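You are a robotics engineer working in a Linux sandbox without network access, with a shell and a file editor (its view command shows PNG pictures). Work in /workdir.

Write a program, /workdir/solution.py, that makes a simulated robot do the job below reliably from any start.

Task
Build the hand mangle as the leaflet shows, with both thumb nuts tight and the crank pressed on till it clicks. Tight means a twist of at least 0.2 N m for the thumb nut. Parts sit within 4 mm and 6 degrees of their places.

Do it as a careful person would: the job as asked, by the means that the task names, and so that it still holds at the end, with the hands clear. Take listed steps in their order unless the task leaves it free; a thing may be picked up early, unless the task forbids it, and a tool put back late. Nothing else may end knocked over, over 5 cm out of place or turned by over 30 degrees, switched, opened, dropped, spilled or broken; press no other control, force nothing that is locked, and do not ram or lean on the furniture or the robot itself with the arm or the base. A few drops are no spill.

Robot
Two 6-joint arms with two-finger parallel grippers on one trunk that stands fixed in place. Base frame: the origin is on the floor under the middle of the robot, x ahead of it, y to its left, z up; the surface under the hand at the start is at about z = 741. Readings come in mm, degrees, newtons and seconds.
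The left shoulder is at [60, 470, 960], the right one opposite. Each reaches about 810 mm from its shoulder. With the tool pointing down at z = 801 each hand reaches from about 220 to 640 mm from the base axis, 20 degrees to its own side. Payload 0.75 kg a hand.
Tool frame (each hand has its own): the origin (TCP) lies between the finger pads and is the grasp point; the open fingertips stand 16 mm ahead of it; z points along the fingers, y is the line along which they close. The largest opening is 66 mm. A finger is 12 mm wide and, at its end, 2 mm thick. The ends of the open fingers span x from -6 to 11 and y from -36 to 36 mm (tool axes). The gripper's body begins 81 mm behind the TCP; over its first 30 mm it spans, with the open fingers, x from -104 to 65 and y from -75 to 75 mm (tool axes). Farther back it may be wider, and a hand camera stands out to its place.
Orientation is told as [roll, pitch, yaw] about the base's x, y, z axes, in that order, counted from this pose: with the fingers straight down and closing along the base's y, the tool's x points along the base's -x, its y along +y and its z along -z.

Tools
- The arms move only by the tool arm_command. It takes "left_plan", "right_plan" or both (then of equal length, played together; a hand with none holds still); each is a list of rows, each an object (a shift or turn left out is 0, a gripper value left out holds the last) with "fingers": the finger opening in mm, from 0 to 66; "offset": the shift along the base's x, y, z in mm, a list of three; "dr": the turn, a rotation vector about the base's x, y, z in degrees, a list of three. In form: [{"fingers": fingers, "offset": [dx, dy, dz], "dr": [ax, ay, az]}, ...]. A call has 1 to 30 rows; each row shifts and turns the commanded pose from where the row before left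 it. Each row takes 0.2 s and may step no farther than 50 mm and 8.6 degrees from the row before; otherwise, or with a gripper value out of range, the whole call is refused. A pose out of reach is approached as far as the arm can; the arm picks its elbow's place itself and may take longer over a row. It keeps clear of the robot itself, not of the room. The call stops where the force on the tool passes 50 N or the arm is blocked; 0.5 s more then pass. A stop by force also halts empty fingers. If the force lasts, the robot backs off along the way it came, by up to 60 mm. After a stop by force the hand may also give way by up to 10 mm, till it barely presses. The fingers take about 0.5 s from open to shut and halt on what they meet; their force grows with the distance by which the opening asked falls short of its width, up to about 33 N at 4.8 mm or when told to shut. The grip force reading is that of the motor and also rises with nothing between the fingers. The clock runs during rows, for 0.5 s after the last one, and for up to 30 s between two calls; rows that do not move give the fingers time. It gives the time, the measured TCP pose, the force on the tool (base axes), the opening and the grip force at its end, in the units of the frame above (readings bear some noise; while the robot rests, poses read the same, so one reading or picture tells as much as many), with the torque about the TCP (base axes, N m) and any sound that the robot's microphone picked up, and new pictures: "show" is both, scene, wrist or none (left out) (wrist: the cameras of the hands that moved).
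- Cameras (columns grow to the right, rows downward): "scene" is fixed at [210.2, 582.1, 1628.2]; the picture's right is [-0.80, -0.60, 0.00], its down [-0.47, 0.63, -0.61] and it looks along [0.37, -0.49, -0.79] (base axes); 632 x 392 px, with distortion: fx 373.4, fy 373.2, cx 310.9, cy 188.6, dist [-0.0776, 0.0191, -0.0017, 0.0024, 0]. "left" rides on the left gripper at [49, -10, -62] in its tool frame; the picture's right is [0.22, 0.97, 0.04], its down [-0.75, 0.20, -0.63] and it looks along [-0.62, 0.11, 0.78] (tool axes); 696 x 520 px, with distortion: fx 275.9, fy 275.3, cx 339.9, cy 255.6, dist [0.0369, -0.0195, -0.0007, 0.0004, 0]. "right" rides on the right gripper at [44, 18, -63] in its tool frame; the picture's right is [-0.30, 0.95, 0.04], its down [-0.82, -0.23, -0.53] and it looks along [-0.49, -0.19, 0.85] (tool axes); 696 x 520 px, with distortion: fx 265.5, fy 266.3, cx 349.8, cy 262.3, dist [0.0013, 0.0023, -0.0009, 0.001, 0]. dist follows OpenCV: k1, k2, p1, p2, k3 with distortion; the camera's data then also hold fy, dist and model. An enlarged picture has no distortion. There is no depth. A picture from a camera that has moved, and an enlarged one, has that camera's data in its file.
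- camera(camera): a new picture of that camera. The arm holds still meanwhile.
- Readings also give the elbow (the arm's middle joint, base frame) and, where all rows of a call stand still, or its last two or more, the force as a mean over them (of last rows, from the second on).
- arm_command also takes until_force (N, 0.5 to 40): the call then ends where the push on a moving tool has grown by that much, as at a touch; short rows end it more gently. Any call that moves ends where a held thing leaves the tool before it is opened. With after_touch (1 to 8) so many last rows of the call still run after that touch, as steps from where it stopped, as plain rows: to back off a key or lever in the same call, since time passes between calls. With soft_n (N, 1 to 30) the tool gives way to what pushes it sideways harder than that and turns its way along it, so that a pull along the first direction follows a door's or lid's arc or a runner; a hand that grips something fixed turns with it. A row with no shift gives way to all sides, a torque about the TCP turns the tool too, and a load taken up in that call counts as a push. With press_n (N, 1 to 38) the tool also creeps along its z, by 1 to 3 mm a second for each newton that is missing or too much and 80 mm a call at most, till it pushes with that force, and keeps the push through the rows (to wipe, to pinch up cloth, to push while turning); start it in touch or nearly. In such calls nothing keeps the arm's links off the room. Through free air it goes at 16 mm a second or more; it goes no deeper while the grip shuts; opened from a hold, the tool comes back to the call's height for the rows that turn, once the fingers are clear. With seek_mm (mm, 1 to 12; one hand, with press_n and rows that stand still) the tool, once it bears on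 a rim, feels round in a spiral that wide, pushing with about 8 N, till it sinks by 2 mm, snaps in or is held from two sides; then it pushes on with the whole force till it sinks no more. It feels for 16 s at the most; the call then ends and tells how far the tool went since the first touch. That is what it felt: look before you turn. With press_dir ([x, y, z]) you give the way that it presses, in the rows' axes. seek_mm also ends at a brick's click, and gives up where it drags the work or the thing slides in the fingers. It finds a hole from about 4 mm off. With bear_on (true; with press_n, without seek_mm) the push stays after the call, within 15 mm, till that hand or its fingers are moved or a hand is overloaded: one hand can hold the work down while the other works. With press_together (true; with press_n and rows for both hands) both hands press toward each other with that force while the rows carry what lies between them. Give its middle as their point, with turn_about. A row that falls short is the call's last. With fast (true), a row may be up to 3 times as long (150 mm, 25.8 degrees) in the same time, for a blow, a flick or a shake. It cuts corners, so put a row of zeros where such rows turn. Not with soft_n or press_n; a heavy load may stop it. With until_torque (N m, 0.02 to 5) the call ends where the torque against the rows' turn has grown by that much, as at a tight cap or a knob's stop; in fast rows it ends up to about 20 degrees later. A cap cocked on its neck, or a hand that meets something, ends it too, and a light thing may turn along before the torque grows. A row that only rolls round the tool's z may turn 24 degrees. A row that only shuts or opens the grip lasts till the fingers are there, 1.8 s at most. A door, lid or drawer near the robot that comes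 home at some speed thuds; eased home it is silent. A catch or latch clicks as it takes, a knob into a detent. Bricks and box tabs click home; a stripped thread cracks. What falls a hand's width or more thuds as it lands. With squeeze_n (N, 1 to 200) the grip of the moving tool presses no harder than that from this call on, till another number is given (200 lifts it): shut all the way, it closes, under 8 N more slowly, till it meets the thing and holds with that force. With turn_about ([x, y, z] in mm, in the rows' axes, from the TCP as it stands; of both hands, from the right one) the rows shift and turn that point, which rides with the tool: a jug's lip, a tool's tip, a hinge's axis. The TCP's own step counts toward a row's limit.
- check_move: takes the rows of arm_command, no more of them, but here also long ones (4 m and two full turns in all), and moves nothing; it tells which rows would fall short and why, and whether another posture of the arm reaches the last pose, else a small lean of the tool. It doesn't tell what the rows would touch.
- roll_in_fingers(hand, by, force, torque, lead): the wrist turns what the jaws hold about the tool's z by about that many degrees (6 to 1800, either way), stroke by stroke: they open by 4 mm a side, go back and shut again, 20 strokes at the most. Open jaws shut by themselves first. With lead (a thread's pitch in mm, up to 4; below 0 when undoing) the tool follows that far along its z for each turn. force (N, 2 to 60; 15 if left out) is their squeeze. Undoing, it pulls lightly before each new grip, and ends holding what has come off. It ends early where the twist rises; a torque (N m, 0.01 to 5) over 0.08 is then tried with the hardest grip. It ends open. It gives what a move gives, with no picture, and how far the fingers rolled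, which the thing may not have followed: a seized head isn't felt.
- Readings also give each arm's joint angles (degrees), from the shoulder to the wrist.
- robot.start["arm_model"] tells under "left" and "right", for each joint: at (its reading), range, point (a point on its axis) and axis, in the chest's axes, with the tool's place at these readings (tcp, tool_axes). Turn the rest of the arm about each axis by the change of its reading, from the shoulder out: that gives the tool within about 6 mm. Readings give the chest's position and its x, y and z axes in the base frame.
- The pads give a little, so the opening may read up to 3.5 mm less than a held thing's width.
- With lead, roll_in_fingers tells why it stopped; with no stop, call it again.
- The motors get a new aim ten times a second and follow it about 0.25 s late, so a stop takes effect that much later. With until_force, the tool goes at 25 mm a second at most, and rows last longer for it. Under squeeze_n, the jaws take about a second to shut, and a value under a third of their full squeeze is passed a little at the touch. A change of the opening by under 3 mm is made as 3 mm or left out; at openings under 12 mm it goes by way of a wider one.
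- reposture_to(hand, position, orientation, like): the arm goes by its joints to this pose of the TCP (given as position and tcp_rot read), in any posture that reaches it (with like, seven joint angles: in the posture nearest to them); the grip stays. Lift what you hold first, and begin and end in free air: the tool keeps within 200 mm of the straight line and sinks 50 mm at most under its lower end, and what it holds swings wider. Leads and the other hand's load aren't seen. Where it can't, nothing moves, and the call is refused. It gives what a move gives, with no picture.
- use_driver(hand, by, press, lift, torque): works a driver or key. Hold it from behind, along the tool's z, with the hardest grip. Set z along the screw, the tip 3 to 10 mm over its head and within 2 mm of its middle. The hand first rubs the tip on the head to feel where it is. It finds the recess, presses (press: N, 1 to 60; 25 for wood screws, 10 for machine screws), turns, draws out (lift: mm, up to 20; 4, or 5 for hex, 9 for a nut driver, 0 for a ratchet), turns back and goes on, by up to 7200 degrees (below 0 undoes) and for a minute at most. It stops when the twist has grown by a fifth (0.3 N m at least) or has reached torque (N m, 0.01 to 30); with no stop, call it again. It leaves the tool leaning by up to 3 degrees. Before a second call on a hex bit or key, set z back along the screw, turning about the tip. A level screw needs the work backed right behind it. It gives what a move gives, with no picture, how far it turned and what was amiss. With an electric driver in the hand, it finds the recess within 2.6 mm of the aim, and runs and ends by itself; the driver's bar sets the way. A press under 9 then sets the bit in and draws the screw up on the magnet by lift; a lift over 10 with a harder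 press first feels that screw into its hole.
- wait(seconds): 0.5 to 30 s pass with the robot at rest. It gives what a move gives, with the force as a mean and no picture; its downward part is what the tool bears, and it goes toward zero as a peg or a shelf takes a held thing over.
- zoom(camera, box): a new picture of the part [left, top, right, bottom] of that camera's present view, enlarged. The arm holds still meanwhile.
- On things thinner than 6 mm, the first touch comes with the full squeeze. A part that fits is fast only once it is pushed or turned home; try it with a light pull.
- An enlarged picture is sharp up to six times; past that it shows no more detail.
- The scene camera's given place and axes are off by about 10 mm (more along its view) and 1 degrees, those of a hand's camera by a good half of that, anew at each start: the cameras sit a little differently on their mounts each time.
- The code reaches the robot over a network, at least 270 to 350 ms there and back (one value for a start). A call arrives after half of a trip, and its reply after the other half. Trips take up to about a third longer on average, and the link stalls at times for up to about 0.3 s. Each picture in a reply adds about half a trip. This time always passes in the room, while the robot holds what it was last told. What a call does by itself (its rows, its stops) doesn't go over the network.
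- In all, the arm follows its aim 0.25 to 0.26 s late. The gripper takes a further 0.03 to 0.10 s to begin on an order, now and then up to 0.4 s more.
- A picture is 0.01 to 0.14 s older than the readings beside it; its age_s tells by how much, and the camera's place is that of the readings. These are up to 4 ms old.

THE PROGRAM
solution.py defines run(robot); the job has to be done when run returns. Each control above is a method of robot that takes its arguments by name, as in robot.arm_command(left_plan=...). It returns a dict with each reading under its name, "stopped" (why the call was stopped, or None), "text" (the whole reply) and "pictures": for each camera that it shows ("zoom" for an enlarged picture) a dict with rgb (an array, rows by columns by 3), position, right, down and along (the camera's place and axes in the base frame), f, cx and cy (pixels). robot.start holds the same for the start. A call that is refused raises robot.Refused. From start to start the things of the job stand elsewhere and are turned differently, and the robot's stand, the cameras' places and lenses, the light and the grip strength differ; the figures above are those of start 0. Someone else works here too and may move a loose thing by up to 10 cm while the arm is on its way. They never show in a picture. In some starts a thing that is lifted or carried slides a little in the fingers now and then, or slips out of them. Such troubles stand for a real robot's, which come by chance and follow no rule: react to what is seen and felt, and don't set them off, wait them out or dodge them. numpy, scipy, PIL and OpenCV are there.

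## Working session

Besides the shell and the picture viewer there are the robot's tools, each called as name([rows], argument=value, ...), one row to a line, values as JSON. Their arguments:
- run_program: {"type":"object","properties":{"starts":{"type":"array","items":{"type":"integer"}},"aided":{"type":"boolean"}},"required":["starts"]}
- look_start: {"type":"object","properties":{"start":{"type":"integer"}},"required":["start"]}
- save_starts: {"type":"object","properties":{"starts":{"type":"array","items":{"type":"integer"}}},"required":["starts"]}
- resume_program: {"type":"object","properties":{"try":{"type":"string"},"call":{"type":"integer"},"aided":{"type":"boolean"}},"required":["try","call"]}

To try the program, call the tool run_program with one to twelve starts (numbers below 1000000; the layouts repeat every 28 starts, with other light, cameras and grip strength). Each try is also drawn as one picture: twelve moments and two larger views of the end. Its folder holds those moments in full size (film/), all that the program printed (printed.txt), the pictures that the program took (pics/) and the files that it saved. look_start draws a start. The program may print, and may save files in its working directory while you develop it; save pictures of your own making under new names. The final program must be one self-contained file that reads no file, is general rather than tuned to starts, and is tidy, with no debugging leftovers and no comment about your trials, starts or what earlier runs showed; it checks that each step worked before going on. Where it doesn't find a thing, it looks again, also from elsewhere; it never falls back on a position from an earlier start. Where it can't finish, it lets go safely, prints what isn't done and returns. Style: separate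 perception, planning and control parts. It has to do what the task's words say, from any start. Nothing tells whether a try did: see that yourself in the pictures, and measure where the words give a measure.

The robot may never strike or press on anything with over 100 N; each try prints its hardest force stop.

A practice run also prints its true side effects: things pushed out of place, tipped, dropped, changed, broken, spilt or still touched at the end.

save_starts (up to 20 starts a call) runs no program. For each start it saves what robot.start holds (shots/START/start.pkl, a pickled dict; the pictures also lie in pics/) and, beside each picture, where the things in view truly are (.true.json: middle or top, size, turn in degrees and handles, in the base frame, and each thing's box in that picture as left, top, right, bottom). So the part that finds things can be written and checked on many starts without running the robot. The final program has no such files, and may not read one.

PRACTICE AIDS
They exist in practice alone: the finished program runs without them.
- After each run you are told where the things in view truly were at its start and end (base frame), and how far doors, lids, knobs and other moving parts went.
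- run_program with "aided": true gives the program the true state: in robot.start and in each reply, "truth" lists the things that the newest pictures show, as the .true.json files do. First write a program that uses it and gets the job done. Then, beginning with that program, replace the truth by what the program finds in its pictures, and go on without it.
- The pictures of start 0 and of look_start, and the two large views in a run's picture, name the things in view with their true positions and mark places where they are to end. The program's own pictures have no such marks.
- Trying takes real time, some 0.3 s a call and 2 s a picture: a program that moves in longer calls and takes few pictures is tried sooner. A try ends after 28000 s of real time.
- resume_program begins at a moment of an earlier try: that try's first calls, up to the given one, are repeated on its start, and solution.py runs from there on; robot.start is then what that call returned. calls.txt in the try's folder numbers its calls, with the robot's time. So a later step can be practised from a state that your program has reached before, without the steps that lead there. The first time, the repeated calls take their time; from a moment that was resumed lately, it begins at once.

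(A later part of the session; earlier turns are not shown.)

```bash
cd /workdir; cat src/b2_parts.py; cat src/e2_hand.py
```

```text
# =============================================================================
# Model of the mangle
#
# The base's frame has x to the right and y to the back, as seen from the feed
# side, and its origin in the middle of its underside.
# =============================================================================

POST_X, POST_Y, POST_TOP, AXLE_Y = 117.0, 33.5, 207.0, 5.5
BOARD, PEG, GROOVE = 6.0, 14.0, 6.35


def base_shape():
    shape = Shape().block((-149.5, -64.5, 1), (149.5, 64.5, 11.5))
    for side in (-1, 1):
        shape.rod((-146, side * 62.5, 9.5), (146, side * 62.5, 9.5), 2.5, sides=0.6, ends=(0, 0), solid=False)
        shape.rod((side * 147.5, -61, 9.5), (side * 147.5, 61, 9.5), 2.5, sides=0.6, ends=(0, 0), solid=False)
        pedestal, pillar, rib = side * POST_X, side * 55, AXLE_Y + side * 31.5
        shape.box((pedestal - 16.85, -14.8, 12), (pedestal + 16.85, 52.7, 44))
        shape.rectangle((pedestal, POST_Y, 44), 7.3, 7.3, 2)
        shape.block((pillar - 7.5, -58.3, 12), (pillar + 7.5, -41.7, 84))
        for x, y in itertools.product((pillar - 6, pillar + 6), (-56.8, -43.2)):
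            shape.rod((x, y, 14), (x, y, 82), 2, sides=0.5, ends=(0, 0), solid=False)
        shape.rod((pillar, -50, 84), (pillar, -50, 95), 4, ends=(0.5, 0)).circle((pillar, -50, 97), Z, 2.8, 2)
        shape.box((side * 78.5 - 1.5, -14, 12), (side * 78.5 + 1.5, 26, 17), 0.4, 0, 0.4)
        shape.box((-30, rib - 1.5, 12), (30, rib + 1.5, 17), 0.4, 0, 0.4)
    return shape


def pan_shape():
    def rim(half_x, half_y, radius, z):
        return [(sx * (half_x - radius) + radius * np.cos(angle), sy * (half_y - radius) + radius * np.sin(angle), z)
                for k, (sx, sy) in enumerate([(1, 1), (-1, 1), (-1, -1), (1, -1)])
                for angle in (k + np.arange(4) / 3) * np.pi / 2]

    shape = Shape().path(rim(75, 28, 4, 19.5), closed=True).path(rim(73.7, 26.7, 2.7, 19.5), 0.5, closed=True)
    shape.path(rim(74.5, 27.5, 4, 1), closed=True).block((-73, -26, 0), (73, 26, 1.5))
    for side in (-1, 1):
        shape.block((-72, side * 27 - 0.8, 1), (72, side * 27 + 0.8, 19))
        shape.block((side * 74 - 0.8, -25, 1), (side * 74 + 0.8, 25, 19))
    return shape


def post_shape():
    shape = Shape().box((-7, -7, 2.5), (7, 7, 172)).rectangle((0, 0, 0), 5.2, 5.2, 0.5).rectangle((0, 0, 175), 5.65, 5.65)
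    shape.block((-5.2, -5.2, 0), (5.2, 5.2, 175)).rod((0, 0, 175), (0, 0, 192), 4, ends=(0, 0))
    return shape.rod((0, 0, 192), (0, 0, 195), 4, 3, ends=(0, 2))


def bearing_shape(height, grooves):
    """The origin is under the square hole; grooves names the faces that have one by their heights."""
    shape, groove, radius = Shape(), AXLE_Y - POST_Y, GROOVE
    shape.block((-15, -46, 0), (15, groove - radius, height)).block((-15, groove + radius, 0), (15, 18, height))
    shape.block((-15, -46, radius * (0 in grooves)), (15, 18, height - radius * (height in grooves)))
    for z, inward in ((0, 1), (height, -1)):
        shape.rectangle((0, 0, z), 7.75, 7.75, 2)
        spans = [(-46, groove - radius), (groove + radius, 18)] if z in grooves else [(-46, 18)]
        for near, far in spans:
            shape.rectangle((0, (near + far) / 2, z), 15, (far - near) / 2)
        for x in (-15, 15):
            arc = [(x, groove + radius * np.cos(a), z + inward * radius * np.sin(a)) for a in np.linspace(0, np.pi, 9)]
            shape.path(arc, z in grooves)
    for x, y in itertools.product((-15, 15), (-46, 18)):
        shape.path([(x, y, 0), (x, y, height)])
    return shape


def roller_shape(right_end):
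    shape = Shape().rod((-84.5, 0, 0), (84.5, 0, 0), 22, sides=0.6)
    for side, end in ((-1, 134), (1, right_end)):
        shape.rod((side * 84.5, 0, 0), (side * 100, 0, 0), 9)
        shape.rod((side * 100, 0, 0), (side * (end - 1), 0, 0), 6, sides=1.5, ends=(0.5, 1.5))
    return shape


def spring_shape():
    shape = Shape().rod((0, 0, 1), (0, 0, 27), 14, sides=0.7)
    return shape.circle((0, 0, 27.5), Z, 11.5).circle((0, 0, 0.5), Z, 11.5).block((-1, -1, 0), (1, 1, 28))


def bar_shape():
    shape = Shape().box((-135, -14, 0), (135, 14, 14))
    for x, z in itertools.product((-POST_X, POST_X), (0, 14)):
        shape.rectangle((x, 0, z), 8, 8, 2)
    return shape


def shelf_shape():
    shape = Shape().box((-70, -24, 0), (70, 24, 15))
    for x, z in itertools.product((-55, 55), (0, 15)):
        shape.circle((x, 0, z), Z, 4.85, 2)
    return shape


def washer_shape():
    shape = Shape().rod((0, 0, 0.5), (0, 0, 3.5), 13).block((-1, -1, 0), (1, 1, 4))
    return shape.circle((0, 0, 3.7), Z, 4.7).circle((0, 0, 0.3), Z, 4.7)


def nut_shape():
    shape = Shape().rod((0, 0, 6.7), (0, 0, 17), 13.9, ends=(1, 0)).rod((0, 0, 0), (0, 0, 18), 9, ends=(0.7, 0))
    return shape.circle((0, 0, 18), Z, 13.2).circle((0, 0, 18), Z, 4.8, 1.5).circle((0, 0, 0), Z, 4.8, 1.5)


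def crank_shape():
    """The origin is in the mouth of the socket, x runs along the hub, and the arm hangs down."""
    shape = Shape().rod((0, 0, 0), (21.7, 0, 0), 12).box((14.7, -6.6, -65), (21.2, 6.6, -10), top=0)
    shape.rod((21.2, 0, -57.5), (50, 0, -57.5), 7, 9.7, ends=(1, 0))
    return shape.rod((50, 0, -57.5), (66.2, 0, -57.5), 9.7, 7.2, ends=(0, 1))


def left_board_shape():
    return Shape().box((-140, -165, 0), (140, 165, BOARD), sides=0, foot=0.5)


def right_board_shape():
    shape = Shape().box((-130, -165, 0), (130, 165, BOARD), 0.6, 0, 0.3).box((88, 118, BOARD), (102, 142, 20))
    for x in (-100, -35):
        shape.box((x - 16, 114, BOARD), (x + 16, 146, 32))
    for x in (30, 95):
        shape.rod((x, -75, BOARD), (x, -75, PEG), 6, sides=0, ends=(0, 0))
    return shape


def leaflet_shape():
    sheet = [(-210, 0, 0), (210, 0, 0), (210, 128, 271), (-210, 128, 271)]
    return Shape().path(sheet, closed=True).body(sheet + [(-210, 200, 0), (210, 200, 0)])


def table_shape():
    """The origin is in the middle of the front edge; the second body is the corner that the washing tub takes up."""
    shape = Shape().path([(-598, 500, 0), (-598, 0, 0), (598, 0, 0), (598, 500, 0)])
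    return shape.block((-598, 0, -100), (598, 700, 0)).block((-650, 385, 0), (-300, 700, 140))


@dataclass
class Pinch:
    """A way to hold a part: the fingers close along the axis, their tips some depth beyond the point and maybe aside of it."""
    point: tuple
    axis: np.ndarray
    width: float
    depth: float
    cost: float = 0.0
    aside: float = 0.0


@dataclass(eq=False)
class Kind:
    """What is known of a kind of thing.

    colour is its brightness, red against green, and blue against green: logarithms, with the base's paint as zero.
    downs are the directions that can point down as it rests, the usual one first.
    likenesses are the turns after which it looks nearly the same, and mark is a piece that tells them apart.
    notches are points at which a pad could wedge, and waist lies between the two hands as it is handed over.
    least_match is how well its edges have to match a picture for it to count as seen.
    """
    name: str
    shape: Shape
    colour: tuple = None
    mass: float = 0.0
    downs: tuple = (-Z,)
    symmetries: tuple = (np.eye(4),)
    pinches: tuple = ()
    likenesses: tuple = ()
    mark: Shape = None
    notches: tuple = ()
    waist: tuple = None
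    least_match: float = 0.5

    def shown_by(self, fit):
        return fit.match > self.least_match

    def rest(self, down):
        """The pose in which it rests over the origin."""
        T = pose(rotation=Rotation.align_vectors([-Z], [unit(down)])[0].as_matrix())
        points = apply(T, self.shape.vertices)
        return shift(*-(points.min(0) + points.max(0))[:2] / 2, -points[:, 2].min()) @ T

    def span(self, down):
        """The turn after which it looks the same, resting that way."""
        return 2 * np.pi / sum(angle_between(S[:3, :3] @ down, down) < 0.01 for S in self.symmetries)

    @cached_property
    def axle(self):
        """The axis about which it is round, or zeros."""
        return unit(rotation_vector(self.symmetries[1])) if len(self.symmetries) >= 24 else np.zeros(3)

    def alike(self, T, near):
        """Of the poses that look the same as T, the one that is turned least against another."""
        return max((T @ S for S in self.symmetries), key=lambda option: (option[:3, :3] * near[:3, :3]).sum())

    @cached_property
    def grips(self):
        """A pinch for each family of grips, and the tool's pose in the part's frame by family and symmetry."""
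        pinches, poses = [], []
        for pinch, side, angle in itertools.product(self.pinches, (1, -1), np.arange(0, 360, 7.5) * DEG):
            u, v = across(pinch.axis)
            ahead = np.cos(angle) * u + np.sin(angle) * v
            axes = np.c_[np.cross(side * pinch.axis, ahead), side * pinch.axis, ahead]
            grip = pose(pinch.point, axes) @ shift(pinch.aside - PAD_MIDDLE, 0, pinch.depth - FINGERTIP)
            if any(abs(apply(inverse(grip), notch)[0] - PAD_MIDDLE) < 4 and apply(inverse(grip), notch)[2] < FINGERTIP + 2 for notch in self.notches):
                continue
            if not poses or np.abs(np.array(poses) - grip).max((2, 3)).min() > 1e-3:
                pinches.append(pinch)
                poses.append(np.array(self.symmetries) @ grip)
        return pinches, np.array(poses)


def repeats(axis, count, flip=None, height=0.0):
    """The symmetries of a thing that repeats round an axis, and may also be turned over about another at some height."""
    turns = [turn(axis, 2 * np.pi * k / count) for k in range(count)]
    return turns if flip is None else turns + [T @ turn(flip, np.pi, height * Z) for T in turns]


def bearing_kind(name, height, grooves, colour):
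    pinches = [Pinch((0, y, height - 10), X, 30, 4, cost) for y, cost in ((-28, 0.1), (-36, 0.1), (-14, 0.1))]
    pinches += [Pinch((0, -38, height - 7), X, 30, 2, 1), Pinch((0, 7, height - 10), X, 30, 4, 2),
                Pinch((0, -14, 10), X, 30, 4, 1), Pinch((0, -14, height / 2), Z, height, 6, 2)]
    middle, rolls = np.array([0, -14, height / 2]), range(0, 360 // len(grooves), 90 if abs(height - 30) < 5 else 180)
    likenesses = [turn(Y, roll * DEG, middle) @ turn(Z, yaw, middle) for roll in rolls for yaw in (0, np.pi)][1:] + [turn(Z, np.pi)]
    mark = Shape()
    for y in (AXLE_Y - POST_Y - GROOVE, AXLE_Y - POST_Y + GROOVE):
        mark.path([(-13, y, grooves[-1]), (13, y, grooves[-1])])
    return Kind(name, bearing_shape(height, grooves), colour, 0.001 * height, (-Z, Z, X, -X, Y, -Y),
                repeats(Z, 1, Y if len(grooves) == 2 else None, height / 2), pinches, likenesses, mark,
                [(0, AXLE_Y - POST_Y, z) for z in grooves], (0, -14, height - 10))


TABLE = Kind('table', table_shape())
LEAFLET = Kind('leaflet', leaflet_shape())
LEFT_BOARD = Kind('left board', left_board_shape(), symmetries=repeats(Z, 2))
RIGHT_BOARD = Kind('right board', right_board_shape())
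BOARDS = (RIGHT_BOARD, LEFT_BOARD)
FLOORS = (TABLE, *BOARDS)
FIXTURES = (LEAFLET, *FLOORS)
BASE = Kind('base', base_shape(), (0, 0, 0), pinches=[Pinch((x, y, 33), X, 33.7, 5) for x in (-POST_X, POST_X) for y in (-4, 12)])
FLAT = (BASE, *FIXTURES)
PAN = Kind('drip pan', pan_shape(), (-0.15, 0.29, 0.02), 0.05, (-Z, Z, Y), repeats(Z, 2),
           [Pinch((0, 0, 14), Y, 56, 4), Pinch((74.3, 0, 15), X, 2, 4, 2.5)])
POST = Kind('square post', post_shape(), (-0.2, 0.38, -0.14), 0.1, (-Z, X), repeats(Z, 4),
            [Pinch((0, 0, z), X, 14, 8, cost) for z, cost in ((160, 0.5), (130, 0.2), (100, 0))] + [Pinch((0, 0, 110), X, 14, 3, 2)],
            waist=(0, 0, 130))
BEECH = bearing_kind('beech bearing', 33, (33,), (0.05, 0.46, -0.27))
RED = bearing_kind('red bearing', 44, (0, 44), (-0.55, 1.02, -0.07))
BLACK = bearing_kind('black bearing', 23, (0,), (-0.55, 0.27, 0.08))
LONG_ROLLER = Kind('long axle roller', roller_shape(162), (0.5, 0.28, 0), 0.53, (-Z,), repeats(X, 24),
                   [Pinch((x, 0, 0), Y, 44, 10, abs(x) / 8) for x in (-15, 0, 15)],
                   [turn(Z, np.pi)], Shape().rod((138, 0, 0), (161, 0, 0), 6, ends=(0, 1)))
SHORT_ROLLER = Kind('short axle roller', roller_shape(134), (0.5, 0.28, 0), 0.5, (-Z,), repeats(X, 24, Z),
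                    [Pinch((x, 0, 0), Y, 44, 10, x / 8) for x in (0, 15)])
ROLLERS = (LONG_ROLLER, SHORT_ROLLER)
SPRING = Kind('pressure spring', spring_shape(), (-0.17, 0.3, 0.06), 0.02, (-Z, X), repeats(Z, 24, X, 14),
              [Pinch((0, 0, 14), X, 28, 7)], least_match=0.38)
BAR = Kind('top bar', bar_shape(), (-0.15, -0.02, -0.01), 0.1, (-Z, Y), repeats(Z, 2, X, 7),
           [Pinch((x, 0, 7), Y, 28, 3, (x / 40) ** 2) for x in (0, 25, 50, 75)])
WASHER = Kind('washer', washer_shape(), (0.3, 0.42, -0.75), 0.01, (-Z,), repeats(Z, 24, X, 2),
              [Pinch((0, 0, 2), X, 26, 4), *(Pinch((0, 0, 2), X, 26, 1.5, 1 + abs(aside) / 4, aside) for aside in (0, -4.5, 4.5))])
NUT = Kind('thumb nut', nut_shape(), (-0.5, 0.27, 0.09), 0.02, (-Z, Z, X), repeats(Z, 24),
           [Pinch((0, 0, 12), X, 27, 5)], [turn(X, np.pi, 9 * Z)], Shape().circle((0, 0, 0), Z, 9), least_match=0.43)
SHELF = Kind('feed shelf', shelf_shape(), (0.3, 0.41, -0.23), 0.06, (-Z, Y), repeats(Z, 2, X, 7.5),
             [Pinch((x, 0, 8), Y, 48, 2, abs(x) / 40) for x in (-50, -25, 0, 25, 50)])
CRANK = Kind('crank', crank_shape(), (-0.25, 0.05, 0), 0.04, ((-0.03, -1, -0.07), (-0.03, 1, -0.07), (-0.96, 0, -0.27)),
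             pinches=[Pinch((18, 0, -28), X, 6.5, 5), Pinch((18, 0, -35), X, 6.5, 5, 1), Pinch((6, 0, 0), Z, 24, 4, 6),
                      *(Pinch((47, 0, -57.5), axis, 19, 5, 14) for axis in (Y, Z, unit(Y + Z), unit(Y - Z)))])
STOCK = [LEAFLET, *BOARDS, POST, POST, LONG_ROLLER, SHORT_ROLLER, BAR, PAN, SHELF, *2 * [RED, BEECH, BLACK, WASHER, NUT, SPRING], CRANK]


@dataclass(eq=False)
class Seat:
    """Where a part goes on the base, and the shift that would take it just clear of there.

    guide is the kind of part that it meets first. entries are the poses, against its place, in which it can be let go,
    and spare is how far short of them will do.
    """
    kind: Kind
    place: np.ndarray
    way: np.ndarray
    guide: Kind = None
    entries: tuple = (np.eye(4),)
    spare: float = 2.0


def leaflet_steps():
    """The seats of each step, in the leaflet's order."""
    def pair(kind, z, *entry):
        return [Seat(kind, shift(x, POST_Y, z), (POST_TOP + 1 - z) * Z, POST, *entry) for x in (-POST_X, POST_X)]

    def roller(kind, z, bearing):
        return [Seat(kind, shift(0, AXLE_Y, z), 9 * Z, bearing)]

    pan = Seat(PAN, shift(0, AXLE_Y, 12), 5 * Z, spare=1.3)
    posts = [Seat(POST, shift(x, POST_Y, 12), 32 * Z, spare=3) for x in (-POST_X, POST_X)]
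    bar = Seat(BAR, shift(0, POST_Y, 172.5), (POST_TOP - 171) * Z, POST)
    crank = Seat(CRANK, shift(149.5, AXLE_Y, 77.3), 13 * X, LONG_ROLLER, [turn(X, angle * DEG) for angle in range(-150, 181, 30)], 5)
    shelf = Seat(SHELF, shift(0, -50, 84), 13 * Z, None, [shift(z=4) @ turn(X, 12 * DEG)])
    return [[pan], posts, pair(BEECH, 44.5), roller(LONG_ROLLER, 77.3, BEECH), pair(RED, 77.5), roller(SHORT_ROLLER, 121.3, RED),
            pair(BLACK, 121.5), pair(SPRING, 144.5, [shift(z=2)], 6), [bar], pair(WASHER, 186.5, [shift(z=3)], 6),
            pair(NUT, 190.5, [shift(z=7)], 3.5), [crank], [shelf]]
# =============================================================================
# Perception: the scene as the robot knows it
# =============================================================================

def tool_reading(reply, name):
    return pose(reply[name + '_position'], Rotation.from_euler('xyz', reply[name + '_tcp_rot'], degrees=True).as_matrix() @ DOWNWARD)


def camera_reading(data):
    return pose(data['position'], Rotation.from_matrix(np.transpose([data['right'], data['down'], data['along']])).as_matrix())


class Hand:
    """Where a hand and its camera truly are, given the readings of its arm."""

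    OFFSETS = np.array([1.0, 0.5, 0.5, 2.7, 2.0, 2.3]) * DEG
    WOBBLE = errors(0.8, 0.15)

    def __init__(self, name, start, estimate):
        self.name, self.estimate = name, estimate
        self.linkage = Linkage(np.add(start['arm_model'][name]['point'][1], start['chest position']))
        reading = tool_reading(start, name)
        self.mount = inverse(reading) @ camera_reading(start['pictures'][name])
        stand = estimate.add(Frame(None, shift(*self.linkage.shoulder)), errors(3, (0.45, 0.45, 0)))
        self.joints = estimate.add(Joints(stand, self.linkage, self.linkage.joints(reading)), self.OFFSETS)
        self.tool = estimate.add(Frame(self.joints, np.eye(4)), self.WOBBLE)
        self.camera = estimate.add(Frame(self.tool, self.mount), errors((4, 4, 7), 0.45))
        self.gripper = Gripper(self.mount)
        self.opening = start[name + '_gripper_width']
        self.held = self.grip = self.pinch = None
        self.paint = np.zeros(3)

    def follow(self, reading):
        """Takes in a new reading of the posture."""
        keep = np.exp(-norm(reading - self.joints.reading) / (40 * DEG))
        self.estimate.fade(self.tool, keep, self.WOBBLE)
        self.tool.local = blend(np.eye(4), self.tool.local, keep)
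        self.joints.reading = reading

    def posture(self, tool):
        """The reading at which the tool truly has this pose."""
        return self.linkage.joints(inverse(self.joints.footing) @ tool @ inverse(self.tool.local)) - self.joints.offsets

    def tool_at(self, reading):
        return self.joints.footing @ self.linkage.tool(reading + self.joints.offsets) @ self.tool.local

    @property
    def skew(self):
        """The angle between the pads and the faces that they hold."""
        return angle_between((self.held.local @ self.grip)[:3, 1], Y)

    @property
    def emptied(self):
        return bool(self.held) and self.opening < 0.4 * self.pinch.width

    def bulk(self):
        """Balls that cover the hand and what it holds, in the tool's frame."""
        skin = apply(self.held.local, self.held.kind.shape.skin) if self.held else np.zeros((0, 3))
        return np.r_[self.gripper.balls(self.opening), np.pad(skin, ((0, 0), (0, 1)))]

    @property
    def solids(self):
        return [solid.placed(self.tool.pose) for solid in self.gripper.solids(self.opening)]

    def screens(self):
        """The fingers in the camera's frame."""
        return [finger.placed(inverse(self.camera.local)) for finger in self.gripper.fingers(self.opening, 1.0)]

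    def align_camera(self, pictures):
        """Finds how the camera sits from the fingers, which alone stay sharp in the mean of several pictures."""
        mean = dict(pictures[0], rgb=np.mean([data['rgb'] for data in pictures], 0, np.float32).astype(np.uint8))
        tool = self.tool.pose
        fit = fit_pose([Picture(mean, self.camera.pose)], self.gripper.outline(self.opening), tool, tool[:3, 3],
                       self.estimate.freedom(self.tool, self.camera, tool[:3, 3]))
        if fit.match < 0.6:
            raise Trouble(f"the {self.name} camera doesn't show its fingers")
        self.estimate.absorb(self.tool, self.camera, fit, errors(0.15, 0.25))
        self.gripper = Gripper(self.camera.local)


class Shot(Picture):
    """A picture from a hand's camera."""

    def __init__(self, hand, data):
        self.hand = hand
        self.reading = hand.linkage.joints(camera_reading(data) @ inverse(hand.mount))
        super().__init__(data, None, hand.screens())
        self.fits = {}
        self.renew()

    def renew(self):
        self.camera = self.hand.tool_at(self.reading) @ self.hand.camera.local

    @contextmanager
    def moment(self):
        """Puts the estimate of the hand back for a while to the posture in which the picture was taken."""
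        now = self.hand.joints.reading
        self.hand.follow(self.reading)
        self.renew()
        yield
        self.renew()
        self.hand.follow(now)

    def sight(self, shape, T):
        """How well it would show a placed shape."""
        points = apply(T, corners(shape.vertices.min(0), shape.vertices.max(0)))
        return self.shows(points).mean() * self.focal[0] / norm(self.eye - points.mean(0))


class Thing(Frame):
    """A thing in the scene; it comes clear when it is raised by its lift.

    It is fast once screwed or clicked on, and missed when a picture or a grip has failed to find it in its place.
    """

    def __init__(self, kind, parent, T):
        super().__init__(parent, inverse(parent.pose) @ T)
        self.kind = kind
        self.seat = self.holder = None
        self.fast = self.missed = False
        self.lift = 30 if kind is POST else 15

    @property
    def loose(self):
        return self.kind not in FLAT and self.seat is None

    @property
    def middle(self):
        return apply(self.pose, self.kind.shape.middle)

    @property
    def tilt(self):
        """Its angle against the way in which it usually lies."""
        return min(angle_between((self.pose @ S)[:3, :3] @ self.kind.downs[0], -Z) for S in self.kind.symmetries)

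    @property
    def misfit(self):
        """How far it sits from its seat's place, as a share of what is allowed; a nut may still stand high."""
        place = self.kind.alike(self.seat.place, self.local)
        twist = twist_between(place, self.local, place[:3, 3])
        axle = place[:3, :3] @ self.kind.axle
        twist[2] -= (self.kind is NUT) * np.clip(twist[2], 0, 8)
        return max(norm(twist[:3]) / 4, norm(twist[3:] - twist[3:] @ axle * axle) / max(6 * DEG, 3 / self.kind.shape.radius))

    @property
    def solids(self):
        return self.kind.shape.placed(self.pose)

    @property
    def skin(self):
        return apply(self.pose, self.kind.shape.skin)

    def correct(self, error):
        axle = self.kind.axle
        super().correct(np.r_[error[:3], error[3:] - error[3:] @ axle * axle])

    def guises(self):
        """Poses that it may have instead: swung round between the pads or on its axle, or like one that it was mistaken for."""
        if self.holder:
            return [self.parent.pose @ turn(Y, angle * DEG, (PAD_MIDDLE, 0, 10)) @ self.local for angle in range(-90, 91, 12)]
        if self.seat:
            return [self.pose @ turn(X, angle * DEG) for angle in range(12, 360, 12) if self.kind is CRANK]
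        return [self.pose @ likeness for likeness in self.kind.likenesses]

    def leeway(self):
        """Columns of twists by which it may move all at once: in the fingers, in its seat or on the table."""
        middle, sway = self.middle, min(8.0, 500 / self.kind.shape.radius)
        if self.holder:
            tool = self.holder.tool.pose
            basis = freedom(middle, (4, 2, 4), (sway / 2, 9, sway / 2), apply(tool, (PAD_MIDDLE, 0, 10)), tool)
        elif self.seat:
            basis = freedom(middle, 2.5, np.array([0.4, 0.4, 0.8]) * sway)
        else:
            basis = freedom(middle, (8, 8, 1.5 * self.loose), np.array([0.3 * self.loose, 0.3 * self.loose, 1]) * sway)
        axle = self.pose[:3, :3] @ self.kind.axle
        basis[3:] -= np.outer(axle, axle @ basis[3:])
        return basis
```

```bash
cd /workdir; cat src/e3_scene.py; cat dev/harness.py dev/x2.py dev/mk4.sh dev/mk.py
```

```text
class Scene:
    """The hands, the table and the things on it."""

    FLOOR = errors(0.3, 0.1)
    LOW, HIGH = np.array([190, -720]), np.array([840, 640])

    def __init__(self, start):
        self.estimate = Estimate()
        self.hands = {name: Hand(name, start, self.estimate) for name in ('left', 'right')}
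        self.top = self.estimate.add(Frame(None, shift(z=741)), errors((0, 0, 10), (0.1, 0.1, 0)))
        self.things = []

    @property
    def level(self):
        return self.top.pose[2, 3]

    def the(self, kind):
        return next(thing for thing in self.things if thing.kind is kind)

    def other(self, hand):
        return next(other for other in self.hands.values() if other is not hand)

    def part_in(self, seat):
        return next((thing for thing in self.things if thing.seat is seat), None)

    def lying(self):
        return [thing for thing in self.things if thing.loose and not thing.holder]

    def missing(self):
        return list((Counter(STOCK) - Counter(thing.kind for thing in self.things)).elements())

    def add(self, kind, T, doubt):
        self.things.append(self.estimate.add(Thing(kind, self.top, T), doubt))
        return self.things[-1]

    def solids(self, *without):
        return [solid for thing in self.things if thing not in without for solid in thing.solids]

    def bodies(self, *without):
        """The solids that stand out from the table and the boards."""
        return [solid for thing in self.things if thing not in without for solid in thing.solids[thing.kind in FLOORS:]]

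    def unsettle(self, thing, share):
        """Allows for a thing having moved by a share of its leeway."""
        self.estimate.loosen({thing: share}, thing.middle, thing.leeway())

    def sway(self):
        """Allows for the base having been nudged, and for the posts having swayed about their places with the parts on them."""
        base = self.the(BASE)
        self.unsettle(base, 0.05)
        stack = {thing: apply(thing.local, thing.kind.shape.vertices) for thing in self.things if thing.seat}
        for side in (-1, 1):
            shares = {thing: (0.5 + side * points[:, 0].mean() / (2 * POST_X)) * points[:, 2].max() / POST_TOP for thing, points in stack.items()}
            self.estimate.loosen(shares, base.middle, freedom(base.middle, (1.5, 1.5, 0)))
        for thing in stack:
            self.unsettle(thing, 0.1)
            if thing.kind not in (NUT, CRANK):
                place = base.pose @ thing.kind.alike(thing.seat.place, thing.local)
                self.estimate.absorb(thing, base, Fit(place, thing.middle, np.diag(errors(6, 6) ** -2)), errors())

    def ground(self, thing):
        """Takes in that a loose thing rests on the table or on a board, where it lies nearly so."""
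        kind, middle = thing.kind, thing.middle
        shadow = apply(thing.pose, kind.shape.vertices) * (1, 1, 0) + (self.level + 1) * Z
        on_board = np.any([self.the(board).solids[0].distance(shadow) < 0 for board in BOARDS], 0).mean()
        rise = self.level + BOARD * on_board + apply(kind.rest(kind.downs[0]), kind.shape.middle)[2] - middle[2]
        if on_board in (0, 1) and thing.tilt < 10 * DEG and abs(rise) < 9 and kind not in (WASHER, CRANK):
            self.estimate.absorb(thing, self.top, Fit(shift(z=rise) @ thing.pose, middle, np.diag(errors(2 * Z))), errors())

    def grasp(self, hand, thing, grip, pinch):
        """From now on the thing moves with the hand, whose fingers have squared and centred it."""
        self.estimate.hand_over(thing, hand.tool)
        hand.held, hand.grip, hand.pinch, thing.holder, thing.seat = thing, grip, pinch, hand, None
        skew, touch = hand.skew, apply(thing.local @ grip, (PAD_MIDDLE, 0, FINGERTIP - pinch.depth))
        thing.local = shift(y=-touch[1]) @ turn(unit(np.cross((thing.local @ grip)[:3, 1], Y)), skew, touch) @ thing.local
        self.unsettle(thing, 0.3 + min(skew / (12 * DEG), 1))

    def release(self, hand, T, seat=None):
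        """From now on the held thing rests near this pose, on the table or in a seat."""
        thing = hand.held
        self.estimate.hand_over(thing, self.the(BASE) if seat else self.top)
        hand.held, thing.holder, thing.seat = None, None, seat
        thing.local, thing.lift = inverse(thing.parent.pose) @ T, max(thing.lift, seat.way[2] if seat else 0)
        self.unsettle(thing, 0.4)

    def drop(self, hand):
        """Notes that the held thing has fallen out of a hand, to somewhere near the table below."""
        thing = hand.held
        self.release(hand, shift(*thing.middle[:2], self.level) @ thing.kind.rest(thing.kind.downs[0]))
        thing.missed = True

    def refit(self, shot, thing, least=20, jumpy=False):
        """Corrects the estimate if a picture shows a thing, and returns the fit, or None if it is out of view.

        A jumpy thing is also looked for within its leeway.
        """
        kind, pivot, camera = thing.kind, thing.middle, shot.hand.camera
        giver = thing.holder.solids if thing.holder is self.other(shot.hand) else []
        with shot.moment():
            screens = self._in_the_way(self.bodies(thing) + giver, [shot], pivot, kind.shape.radius)
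            basis = 1.3 * self.estimate.freedom(thing, camera, pivot)
            fit = fit_pose([shot], kind.shape, thing.pose, pivot, basis, screens)
            if fit.count < least:
                return None
            if jumpy and fit.match < 0.8:
                wide = np.c_[basis, thing.leeway()]
                other = fit_pose([shot], kind.shape, thing.pose, pivot, np.linalg.cholesky(wide @ wide.T), screens, 4)
                if other.count > 0.7 * fit.count and other.match > max(fit.match + 0.08, kind.least_match + 0.04):
                    self.unsettle(thing, 1)
                    fit = other
            if kind.shown_by(fit):
                shot.fits[thing] = fit.placed(inverse(shot.camera))
                self.estimate.absorb(thing, camera, fit, self.FLOOR)
        return fit

    def reconsider(self, shots, thing):
        """Tries the other poses that a thing may have; returns True if one of them is taken for being clearly better."""
        shape, poses = thing.kind.shape, [thing.pose, *thing.guises()]
        if len(poses) == 1:
            return False
        screens = self._in_the_way(self.bodies(thing), shots, thing.middle, 2 * shape.radius)
        pivots = [apply(T, shape.middle) for T in poses]
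        fits = [fit_pose(shots, shape, T, pivot, freedom(pivot, 4, 4), screens) for T, pivot in zip(poses, pivots)]
        merits = self._merits(shots, thing.kind, fits, screens) * [fit.count / (fit.count + 20) for fit in fits]
        best = fits[merits.argmax()]
        if merits.max() < merits[0] + 0.1 or best.match < max(fits[0].match, thing.kind.least_match + 0.1):
            return False
        thing.local = inverse(thing.parent.pose) @ best.pose
        self.estimate.fade(thing, 0, errors(2, 3))
        return True

    def observe(self, shot, *wanted):
        """Takes in a picture from the work; returns those of the wanted things that are missed.

        The base is judged together with the parts on it.
        """
        hand, base = shot.hand, self.the(BASE)
        if hand.held:
            self.unsettle(hand.held, 0.1)
        near = [thing for thing in self.things if thing.kind not in FLAT and norm(thing.skin - hand.tool.pose[:3, 3], axis=1).min() < 110]
        evidence = 0.0
        for thing in dict.fromkeys([base, *wanted, *near]):
            if thing in wanted and thing in self.lying():
                self.reconsider([shot], thing)
            fit = self.refit(shot, thing, 60 if thing is base else 20, thing in wanted)
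            if fit and thing in wanted and not thing.kind.shown_by(fit) and self.reconsider([shot], thing):
                fit = self.refit(shot, thing)
            if not fit:
                continue
            if thing in wanted and thing is not base:
                thing.missed = not thing.kind.shown_by(fit)
                if thing in self.lying() and not thing.missed:
                    self.ground(thing)
            elif thing.loose:
                thing.missed |= fit.count > 150 and fit.match < 0.25
            else:
                evidence += fit.count * (fit.match - thing.kind.least_match)
        base.missed = evidence < -20
        return [thing for thing in wanted if thing.missed]

    def stays(self, shots, thing):
        """Whether most of the best pictures show a thing in its place."""
        self.unsettle(thing, 0.2)
        views = sorted(shots, key=lambda shot: -shot.sight(thing.kind.shape, thing.pose))[:4]
        if thing.seat:
            self.reconsider(views, thing)
        fits = [self.refit(shot, thing) for shot in views]
        return sum(1 if thing.kind.shown_by(fit) else -1 for fit in fits if fit) >= 0

    def recheck(self, shots):
        """Finds the base and the loose things again; returns the parts that were not in their places."""
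        base = self.the(BASE)
        if not self.stays(shots, base):
            field = EdgeField(shots, self.LOW, self.HIGH, self.level, 4)
            base.local = inverse(self.top.pose) @ field.scan(BASE.shape, np.eye(4), 2 * np.pi)[0][1]
            self.unsettle(base, 1)
            if not self.stays(shots, base):
                raise Lost("the base isn't to be seen")
        gone = [thing for thing in self.lying() if thing.missed or not self.stays(shots, thing)]
        return self.find_anew(shots, gone) + [thing for thing in self.things if thing.seat and thing.missed]

    def find_anew(self, shots, gone):
        """Searches the table for these things, and returns them as they are found; one that shows nowhere is kept where it was."""
        self.things = [thing for thing in self.things if thing not in gone]
        known = len(self.things)
        self.take_stock(shots)
        for thing in gone:
            if thing.kind in self.missing():
                self.things.append(thing)
        return self.things[known:]

    def explore(self, shots):
        """Finds everything for the first time."""
        self.things = []
        self.calibrate(shots)
        self.take_stock(shots)
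        if set(self.missing()) & set(BOARDS):
            self.things = []
            raise Lost("a board isn't to be seen")
        self.settle(shots)
        self.find_table(shots)

    def settle(self, shots):
        """Works the estimate out anew from the fits in pictures of a scene that stood still."""
        for _ in range(2):
            self.estimate.restart()
            for shot in shots:
                with shot.moment():
                    for thing, fit in shot.fits.items():
                        self.estimate.absorb(thing, shot.hand.camera, fit.placed(shot.camera), self.FLOOR)
                        shot.renew()
            for thing in self.lying():
                self.ground(thing)
        for shot in shots:
            shot.renew()

    def calibrate(self, shots):
        """Finds the base, and from its many views how far the arms' readings are off."""
        shape = BASE.shape
        ahead = upright(*(self.LOW + self.HIGH) / 2, self.level, np.pi / 2)
        for first in sorted(shots, key=lambda shot: -shot.sight(shape, ahead)):
            T = EdgeField([first], self.LOW, self.HIGH, self.level, 5).scan(shape, np.eye(4), 2 * np.pi)[0][1]
            fit = fit_pose([first], shape, T, T[:3, 3], freedom(T[:3, 3], 12, 3))
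            if fit.match > 0.62:
                break
        else:
            raise Trouble("the base isn't to be seen")
        base = self.add(BASE, upright(*fit.pose[:2, 3], self.level, yaw_of(fit.pose)), errors((40, 40, 0), (0, 0, 8)))
        for shot in sorted(shots, key=lambda shot: (shot is not first, -shot.sight(shape, base.pose))):
            self.refit(shot, base, 60)
        self.settle(shots)
        for hand in self.hands.values():
            own = [shot for shot in shots if shot.hand is hand and shot.fits]
            if len(own) < 4:
                raise Trouble(f'the {hand.name} camera shows the base too seldom')
            hand.paint = self._tint(own, apply(base.pose, shape.core))

    @staticmethod
    def _tint(shots, points, screens=()):
        tints = []
        for shot in shots:
            seen = shot.shows(points, screens)
            if seen.mean() > 0.4:
                tints.append(np.log(np.median(shot.sample(shot.rgb, shot.pixels(points[seen])), 0) + 8) - shot.hand.paint)
        return np.median(tints, 0) if tints else np.full(3, np.nan)

    def _off_colour(self, shots, kind, T, screens):
        """What to take off a fit's match for a colour that isn't the kind's."""
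        red, green, blue = self._tint(shots, apply(T, kind.shape.core), screens)
        if kind.colour is None or np.isnan(green):
            return 0.0
        return 0.02 * max(0.0, norm((np.r_[green, red - green, blue - green] - kind.colour) / (0.3, 0.12, 0.16)) ** 2 - 4)

    @staticmethod
    def _in_the_way(solids, shots, centre, radius):
        """The solids that may hide something of a ball from these pictures."""
        centres = np.reshape([solid.ball[0] for solid in solids], (-1, 3))
        radii = np.array([solid.ball[1] for solid in solids])
        near = np.zeros(len(solids), bool)
        for shot in shots:
            line = centre - shot.eye
            share = np.clip((centres - shot.eye) @ line / (line @ line), 0, 1)
            near |= norm(shot.eye + share[:, None] * line - centres, axis=1) < radii + radius
        return list(itertools.compress(solids, near))

    @staticmethod
    def _merits(shots, kind, fits, screens):
        """The matches of rival fits; among the best ones, the kind's mark adds or takes off."""
        merits = np.array([fit.match for fit in fits])
        for number in np.flatnonzero(merits > merits.max() - 0.15) if kind.mark else ():
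            T, pivot = fits[number].pose, fits[number].pivot
            mark = refine_pose(shots, kind.mark, T, T, pivot, freedom(pivot, 0.2, 20 / kind.shape.radius), screens + kind.shape.placed(T), (3,))
            merits[number] += (mark.match - 0.3) * mark.count / (mark.count + 10)
        return merits

    def _try_out(self, shots, kind, T, others, least):
        """The fit of a kind of thing near a pose, turned round as it fits best, and its merit."""
        shape, pivot = kind.shape, apply(T, kind.shape.middle)
        shots = sorted(shots, key=lambda shot: -shot.sight(shape, T))[:5]
        screens = self._in_the_way(others, shots, pivot, shape.radius)
        off_colour = self._off_colour(shots, kind, T, screens)
        if off_colour > 0.85 - least or any(solid.distance(apply(T, shape.core)).min() < -2 for solid in screens):
            return None, 0.0
        basis = freedom(pivot, (4, 4, 0), (0, 0, 2)) if kind in FLAT else freedom(pivot, (2, 2, 1.2), min(6, 200 / shape.radius))
        fits = [fit_pose(shots, shape, T, pivot, basis, screens, 1)]
        if fits[0].match - off_colour < least - 0.12:
            return None, 0.0
        fits += [fit_pose(shots, shape, fits[0].pose @ likeness, pivot, basis / 2, screens, 0) for likeness in kind.likenesses]
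        merits = self._merits(shots, kind, fits, screens) - off_colour - [0.2 * ((fit.pose @ inverse(T))[2, 2] < 0.5) for fit in fits]
        best = fits[merits.argmax()]
        return (best, merits.max()) if best.match - off_colour > least else (None, 0.0)

    def search(self, field, kind, hard, instead=None, near=None):
        """The best fit of a kind of thing where no known thing is, or None; instead names a thing that has gone.

        A hard search tries more places and all the ways in which it can lie, and is content with less.
        """
        boards = [thing for thing in self.things if thing.kind in BOARDS]
        shape, others = kind.shape, self.bodies(instead, *(boards if kind in (POST, WASHER) else ()))
        if kind in BOARDS:
            others = [board.solids[0] for board in boards]
        heights = (0,) if kind in FLAT else (0, BOARD, PEG) if kind is WASHER else (0, BOARD)
        least = 0.15 if kind in FIXTURES else kind.least_match - 0.03 if hard or shape.radius > 60 else 0.62
        best, most = None, 0.0
        for number, down in enumerate(kind.downs[:None if hard else 1]):
            tries = 16 if hard and not number else 4
            for score, T in field.scan(shape, kind.rest(down), kind.span(down), heights, tries, others, near):
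                score -= 0.1 * bool(number)
                if score + 0.8 + 0.4 * bool(kind.mark) > most:
                    fit, merit = self._try_out(field.pictures, kind, T, others, least)
                    if fit and score + merit > most:
                        best, most = fit, score + merit
        return best

    def take_stock(self, shots):
        """Adds what the pictures show of the missing things."""
        for hard in (False, False, True):
            if not self.missing():
                break
            fine = EdgeField(shots, self.LOW, self.HIGH, self.level, known=self.bodies())
            coarse = fine.regridded((100, -800), (1000, 800), 4)
            for kind in self.missing():
                fit = self.search(coarse if kind.shape.radius > 120 else fine, kind, hard)
                if fit:
                    fixed = kind in FIXTURES
                    doubt = errors((8, 8, 0), (0, 0, 2)) if fixed else errors(2, min(4, 100 / kind.shape.radius))
                    thing = self.add(kind, fit.pose, doubt)
                    for shot in sorted(shots, key=lambda shot: -shot.sight(kind.shape, fit.pose))[:0 if fixed else 5]:
                        self.refit(shot, thing)

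    def find_table(self, shots):
        field = EdgeField(shots, (100, -850), (1000, 850), self.level, 5, self.solids())
        near = np.mean([self.the(kind).middle for kind in BOARDS], 0) + 130 * X
        T = field.scan(TABLE.shape, shift(y=-350), 2 * np.pi, near=(near, 110))[0][1]
        self.add(TABLE, T, errors())
# executed after src in the same namespace
import pickle,time,os,sys,traceback,resource
np.set_printoptions(precision=1,suppress=True,linewidth=200)
KINDS={k.name:k for k in STOCK+[BASE,TABLE]}
CLASSES={n:c for n,c in list(globals().items()) if isinstance(c,type) and n in 'Job Arm Servo Scene Hand Thing Frame Joints Estimate Linkage Gripper Solid Shape Seat Pinch Shot Picture Fit Carry Stop Track'.split()}
class _P(pickle.Pickler):
    def persistent_id(s,o):
        if isinstance(o,Kind): return ('k',o.name)
        if isinstance(o,type) and CLASSES.get(o.__name__) is o: return ('c',o.__name__)
        if isinstance(o,(Spy,type({}.values()))): return ('r',0)
        if isinstance(o,np.ndarray) and o.dtype==np.uint8 and o.ndim==3: return ('j',cv2.imencode('.jpg',o,[cv2.IMWRITE_JPEG_QUALITY,96,cv2.IMWRITE_JPEG_SAMPLING_FACTOR,cv2.IMWRITE_JPEG_SAMPLING_FACTOR_444])[1].tobytes())
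class _U(pickle.Unpickler):
    def persistent_load(s,p):
        return KINDS[p[1]] if p[0]=='k' else CLASSES[p[1]] if p[0]=='c' else Spy.one if p[0]=='r' else cv2.imdecode(np.frombuffer(p[1],np.uint8),1)
def save(o,f):
    with open(f,'wb') as h: _P(h).dump(o)
def load(f):
    o=_U(open(f,'rb')).load();S=o.scene if isinstance(o,Job) else o[0]
    for h in S.hands.values():
        if h.joints.parent is None:
            h.joints.parent=S.estimate.add(Frame(None,shift(*h.linkage.shoulder)),errors(3,(.45,.45,0)))
            for t in S.lying(): S.estimate.loosen({t:1},t.middle,freedom(t.middle,(0,0,5)));S.ground(t)
    for t in S.things: t.__dict__.setdefault('missed',False)
    return o
def log(*a):
    if Spy.one: print(*a,file=Spy.one.file,flush=True)
    else: print(*a)
D6=np.r_[1,1,1,[1/DEG]*3]
def tw4(t): return '%.1f,%.1f,%.1f'%tuple(t[:3])+(' r%.1f'%(norm(t[3:])/DEG) if norm(t[3:])>.7*DEG else '')
class Spy:
    one=None;troubles=0;most=5
    def __init__(s,robot,n=0):
        s.robot,s.n,s.start,s.Refused,s.truth,s.t=robot,n,robot.start,robot.Refused,[],0;s.file=open('log.txt','w');Spy.one=s
    def __getattr__(s,name):
        def call(**k):
            s.n+=1;r=getattr(s.robot,name)(**k);s.t=r.get('time_s',s.t)
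            with open('calls.pkl','ab') as f: pickle.dump((s.n,name,k,{a:b if a!='pictures' else {c:{x:y for x,y in d.items() if x!='rgb'} for c,d in b.items()} for a,b in r.items()}),f)
            if r.get('pictures'): s.truth=r.get('truth') or []
            if 'time_s' in r:
                for h in ('left','right'):
                    if h+'_plan' in k or k.get('hand')==h:
                        rows=k.get(h+'_plan',[]);o={a:b for a,b in k.items() if '_plan' not in a}
                        snd={a:b for a,b in r.items() if not a.startswith(('left','right','chest')) and a not in('text','time_s','truth','pictures','stops so far') and b and not a.startswith('stopped ')}
                        log('  #%d %s%d'%(s.n,h[0].upper(),len(rows)),'z%.0f'%r[h+'_position'][2],'F%.0f'%r[h+'_ft_force'][2],'w%.1f'%r[h+'_gripper_width'] if any('fingers' in x for x in rows) else '',o or '',snd or '',r['text'][:300] if name!='arm_command' else '')
            return r
        return call
def short(t): return t.kind.name.split()[0 if 'bear' in t.kind.name or 'roll' in t.kind.name else -1]
def truth_err(S,t):
    L=[x for x in (Spy.one.truth if Spy.one else []) if x['name'].endswith(t.kind.name) and 'centre' in x]
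    if not L: return ''
    x=min(L,key=lambda x:norm(t.middle-x['centre']));e=t.middle-x['centre']
    return 'e(%.0f,%.0f,%.0f)'%tuple(e) if norm(e)<40 else 'e?'
def patch(cls,name):
    def deco(f):
        old=getattr(cls,name) if isinstance(cls,type) else globals()[name]
        new=lambda *a,**k:f(old,*a,**k)
        setattr(cls,name,new) if isinstance(cls,type) else globals().__setitem__(name,new)
    return deco
_fits=[];_notes=[]
@patch(None,'fit_pose')
def _(old,*a,**k):
    f=old(*a,**k);_fits.append(f);del _fits[:-3];return f
@patch(Scene,'refit')
def _(old,S,shot,t,*a,**k):
    del _fits[:];before=inverse(shot.hand.tool_at(shot.reading))@t.pose;v=old(S,shot,t,*a,**k)
    if v is not None:
        tw=twist_between(before,inverse(shot.hand.tool_at(shot.reading))@t.pose,apply(before,t.kind.shape.middle))
        _notes.append((t,'%s%s %s/%d'%(short(t),'*' if t.holder else '','>'.join(dict.fromkeys('%d'%(100*f.match) for f in _fits)),_fits[0].count)+(' d%.1f,%.1f'%(norm(tw[:3]),norm(tw[3:])/DEG) if norm(tw*D6)>.8 else '')));del _notes[:-30]
    return v
@patch(Scene,'observe')
def _(old,S,shot,*wanted):
    n=Spy.one.n if Spy.one else 0
    if n: save((S,shot,wanted),'look_%04d.pkl'%n)
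    del _notes[:];t=time.process_time();r=old(S,shot,*wanted)
    log('  #%d'%n,' | '.join(s+(' '+truth_err(S,th) if th in wanted[:1] else '') for th,s in _notes));return r
@patch(Arm,'push')
def _(old,arm,*tools,**k):
    old(arm,*tools,**k);log('      off',tw4(twist_between(tools[-1],arm.hand.tool.pose,tools[-1][:3,3])))
@patch(Arm,'run_up')
def _(old,arm,T,o):
    old(arm,T,o);log('      offR',tw4(twist_between(T,arm.hand.tool.pose,T[:3,3])))
@patch(Servo,'learn')
def _(old,sv,q):
    with open('calls.pkl','ab') as f: pickle.dump((Spy.one.n,'learn',dict(mass=sv.state[-1]),{}),f)
    old(sv,q)
@patch(Servo,'carry')
def _(old,sv,m):
    with open('calls.pkl','ab') as f: pickle.dump((Spy.one.n,'carry',dict(mass=m),{}),f)
    old(sv,m)
@patch(Track,'miss')
def _(old,tr):
    m=old(tr);log('      miss %.1f h %.1f'%(m,tr.height()-tr.length),tw4(twist_between(tr.part(tr.height()),tr.thing.pose,tr.thing.pose[:3,3])));return m
for _n in ('pick','put'):
    @patch(None,_n)
    def _(old,arm,t,c,_n=_n):
        log(_n.upper(),short(t),arm.hand.name,'pinch',c.pinch.point,'skew',np.array(c.source.skew)/DEG,'lean %d/%d'%(lean_of((t.pose@c.grip)[:3,2])/DEG,lean_of((c.goal@c.grip)[:3,2])/DEG),'from',t.pose[:3,3],'to',c.goal[:3,3],'seat' if c.stop.seat else 'table','t%d'%Spy.one.t)
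        r=old(arm,t,c)
        if t.seat: log('   seated',twist_between(t.kind.alike(t.seat.place,t.local),t.local,t.local[:3,3])*D6)
        return r
def checkpoint(job,label):
    save(job,'ck_%04d.pkl'%Spy.one.n);log('CK',Spy.one.n,label)
@patch(Job,'carry')
def _(old,job,t,*a,**k):
    checkpoint(job,short(t));return old(job,t,*a,**k)
_print=print
def print(*a,**k):
    if a and str(a[0])=='Trouble:':
        e=sys.exc_info()[1];w='>'.join(f.name for f in traceback.extract_tb(e.__traceback__) if f.name[0] not in '<_' and f.name not in('attempt','send','command','follow','carry','fill'))
        log('TROUBLE',Spy.one.n,repr(e),w);_print('T',Spy.one.n,str(e)[:90],w);Spy.one.troubles+=1
        if Spy.one.troubles>=Spy.most: raise SystemError('enough')
    else: _print(*a,**k)
for _n in('survey','tighten','hang','make_room'):
    @patch(Job,_n)
    def _(old,job,*a,_n=_n):
        checkpoint(job,_n);return old(job,*a)
for _n in('explore','find_anew'):
    @patch(Scene,_n)
    def _(old,S,shots,*a,_n=_n):
        if a and not a[0] and not S.missing(): return []
        if Spy.one: save((S,shots,*a),'survey_%04d.pkl'%Spy.one.n)
        was=list(S.things);r=old(S,shots,*a)
        log('SURVEY gone',[(short(t),t.middle) for t in was if t not in S.things],'new',[(short(t),t.middle,int(t.tilt/DEG)) for t in S.things if was and t not in was],'missing',[k.name for k in Counter(STOCK)-Counter(t.kind for t in S.things)]);return r
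@patch(None,'hand_over')
def _(old,a,b,t,g,k):
    log('HANDOVER',short(t),a.hand.name,g.pinch.point,k.pinch.point);old(a,b,t,g,k)
@patch(None,'swing')
def _(old,arm,cr,c,a):
    log('SWING',arm.hand.name,c.pinch.point,'%.0f by %.0f'%(swing_of(cr)/DEG,a/DEG));old(arm,cr,c,a)
@patch(None,'slide_base')
def _(old,arms,S,g):
    b=S.the(BASE);f=lambda T:np.r_[T[:2,3],yaw_of(T)/DEG];log('SLIDE',f(b.pose),f(g));old(arms,S,g);log('SLID',f(b.pose))
def harness(robot,script,ck=None):
    spy=Spy(robot,int(ck[-8:-4]) if ck else 0);job=load(ck) if ck else Job(spy)
    for a,b in zip(sum(job.steps,[]),sum(leaflet_steps(),[])): a.__dict__.update(b.__dict__)
    for a in job.arms.values(): a.pair=job.arms.values()
    try: script(job)
    except Exception: e=sys.exc_info()[1];print(repr(e),[(f.name,f.lineno) for f in traceback.extract_tb(e.__traceback__) if f.name[0] not in '<_'],traceback.extract_tb(e.__traceback__)[-1].line)
    _print(list(job.undone())[:3]);checkpoint(job,'end');print('calls',spy.n,'time',spy.t,'cpu %d'%time.process_time(),'MB',resource.getrusage(0).ru_maxrss//1024)
@patch(Track,'arrived')
def _(old,tr,*a):
    r=old(tr,*a);A=inverse(tr.anchor.pose);T=A@tr.thing.pose
    log('      arrived',r,'h %.1f'%tr.height(),twist_between(A@tr.part(0),T,apply(T,tr.thing.kind.shape.middle))*D6);return r
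Spy.most=8
def script(job):
    job.build();job.stand_clear()
# mk4.sh run call nsteps
sed "s/NSTEPS/$3/" /workdir/dev/x4.py > /tmp/x4_.py; python /workdir/dev/mk.py /tmp/x4_.py $1 $2
"mk.py script.py [checkpoint]: builds a practice solution.py"
import sys,glob
src='\n\n'.join(open(f).read() for f in sorted(glob.glob('/workdir/src/*.py')))
ck=glob.glob('/workdir/runs/%s*/ck_%04d.pkl'%(sys.argv[2],int(sys.argv[3])))[0] if len(sys.argv)>2 else None
s=src+'\n'+open('/workdir/dev/harness.py').read()+'\n'+open(sys.argv[1]).read()+'\ndef run(robot): harness(robot,script,%r)\n'%ck
compile(s,'s','exec');open('/workdir/solution.py','w').write(s)
```

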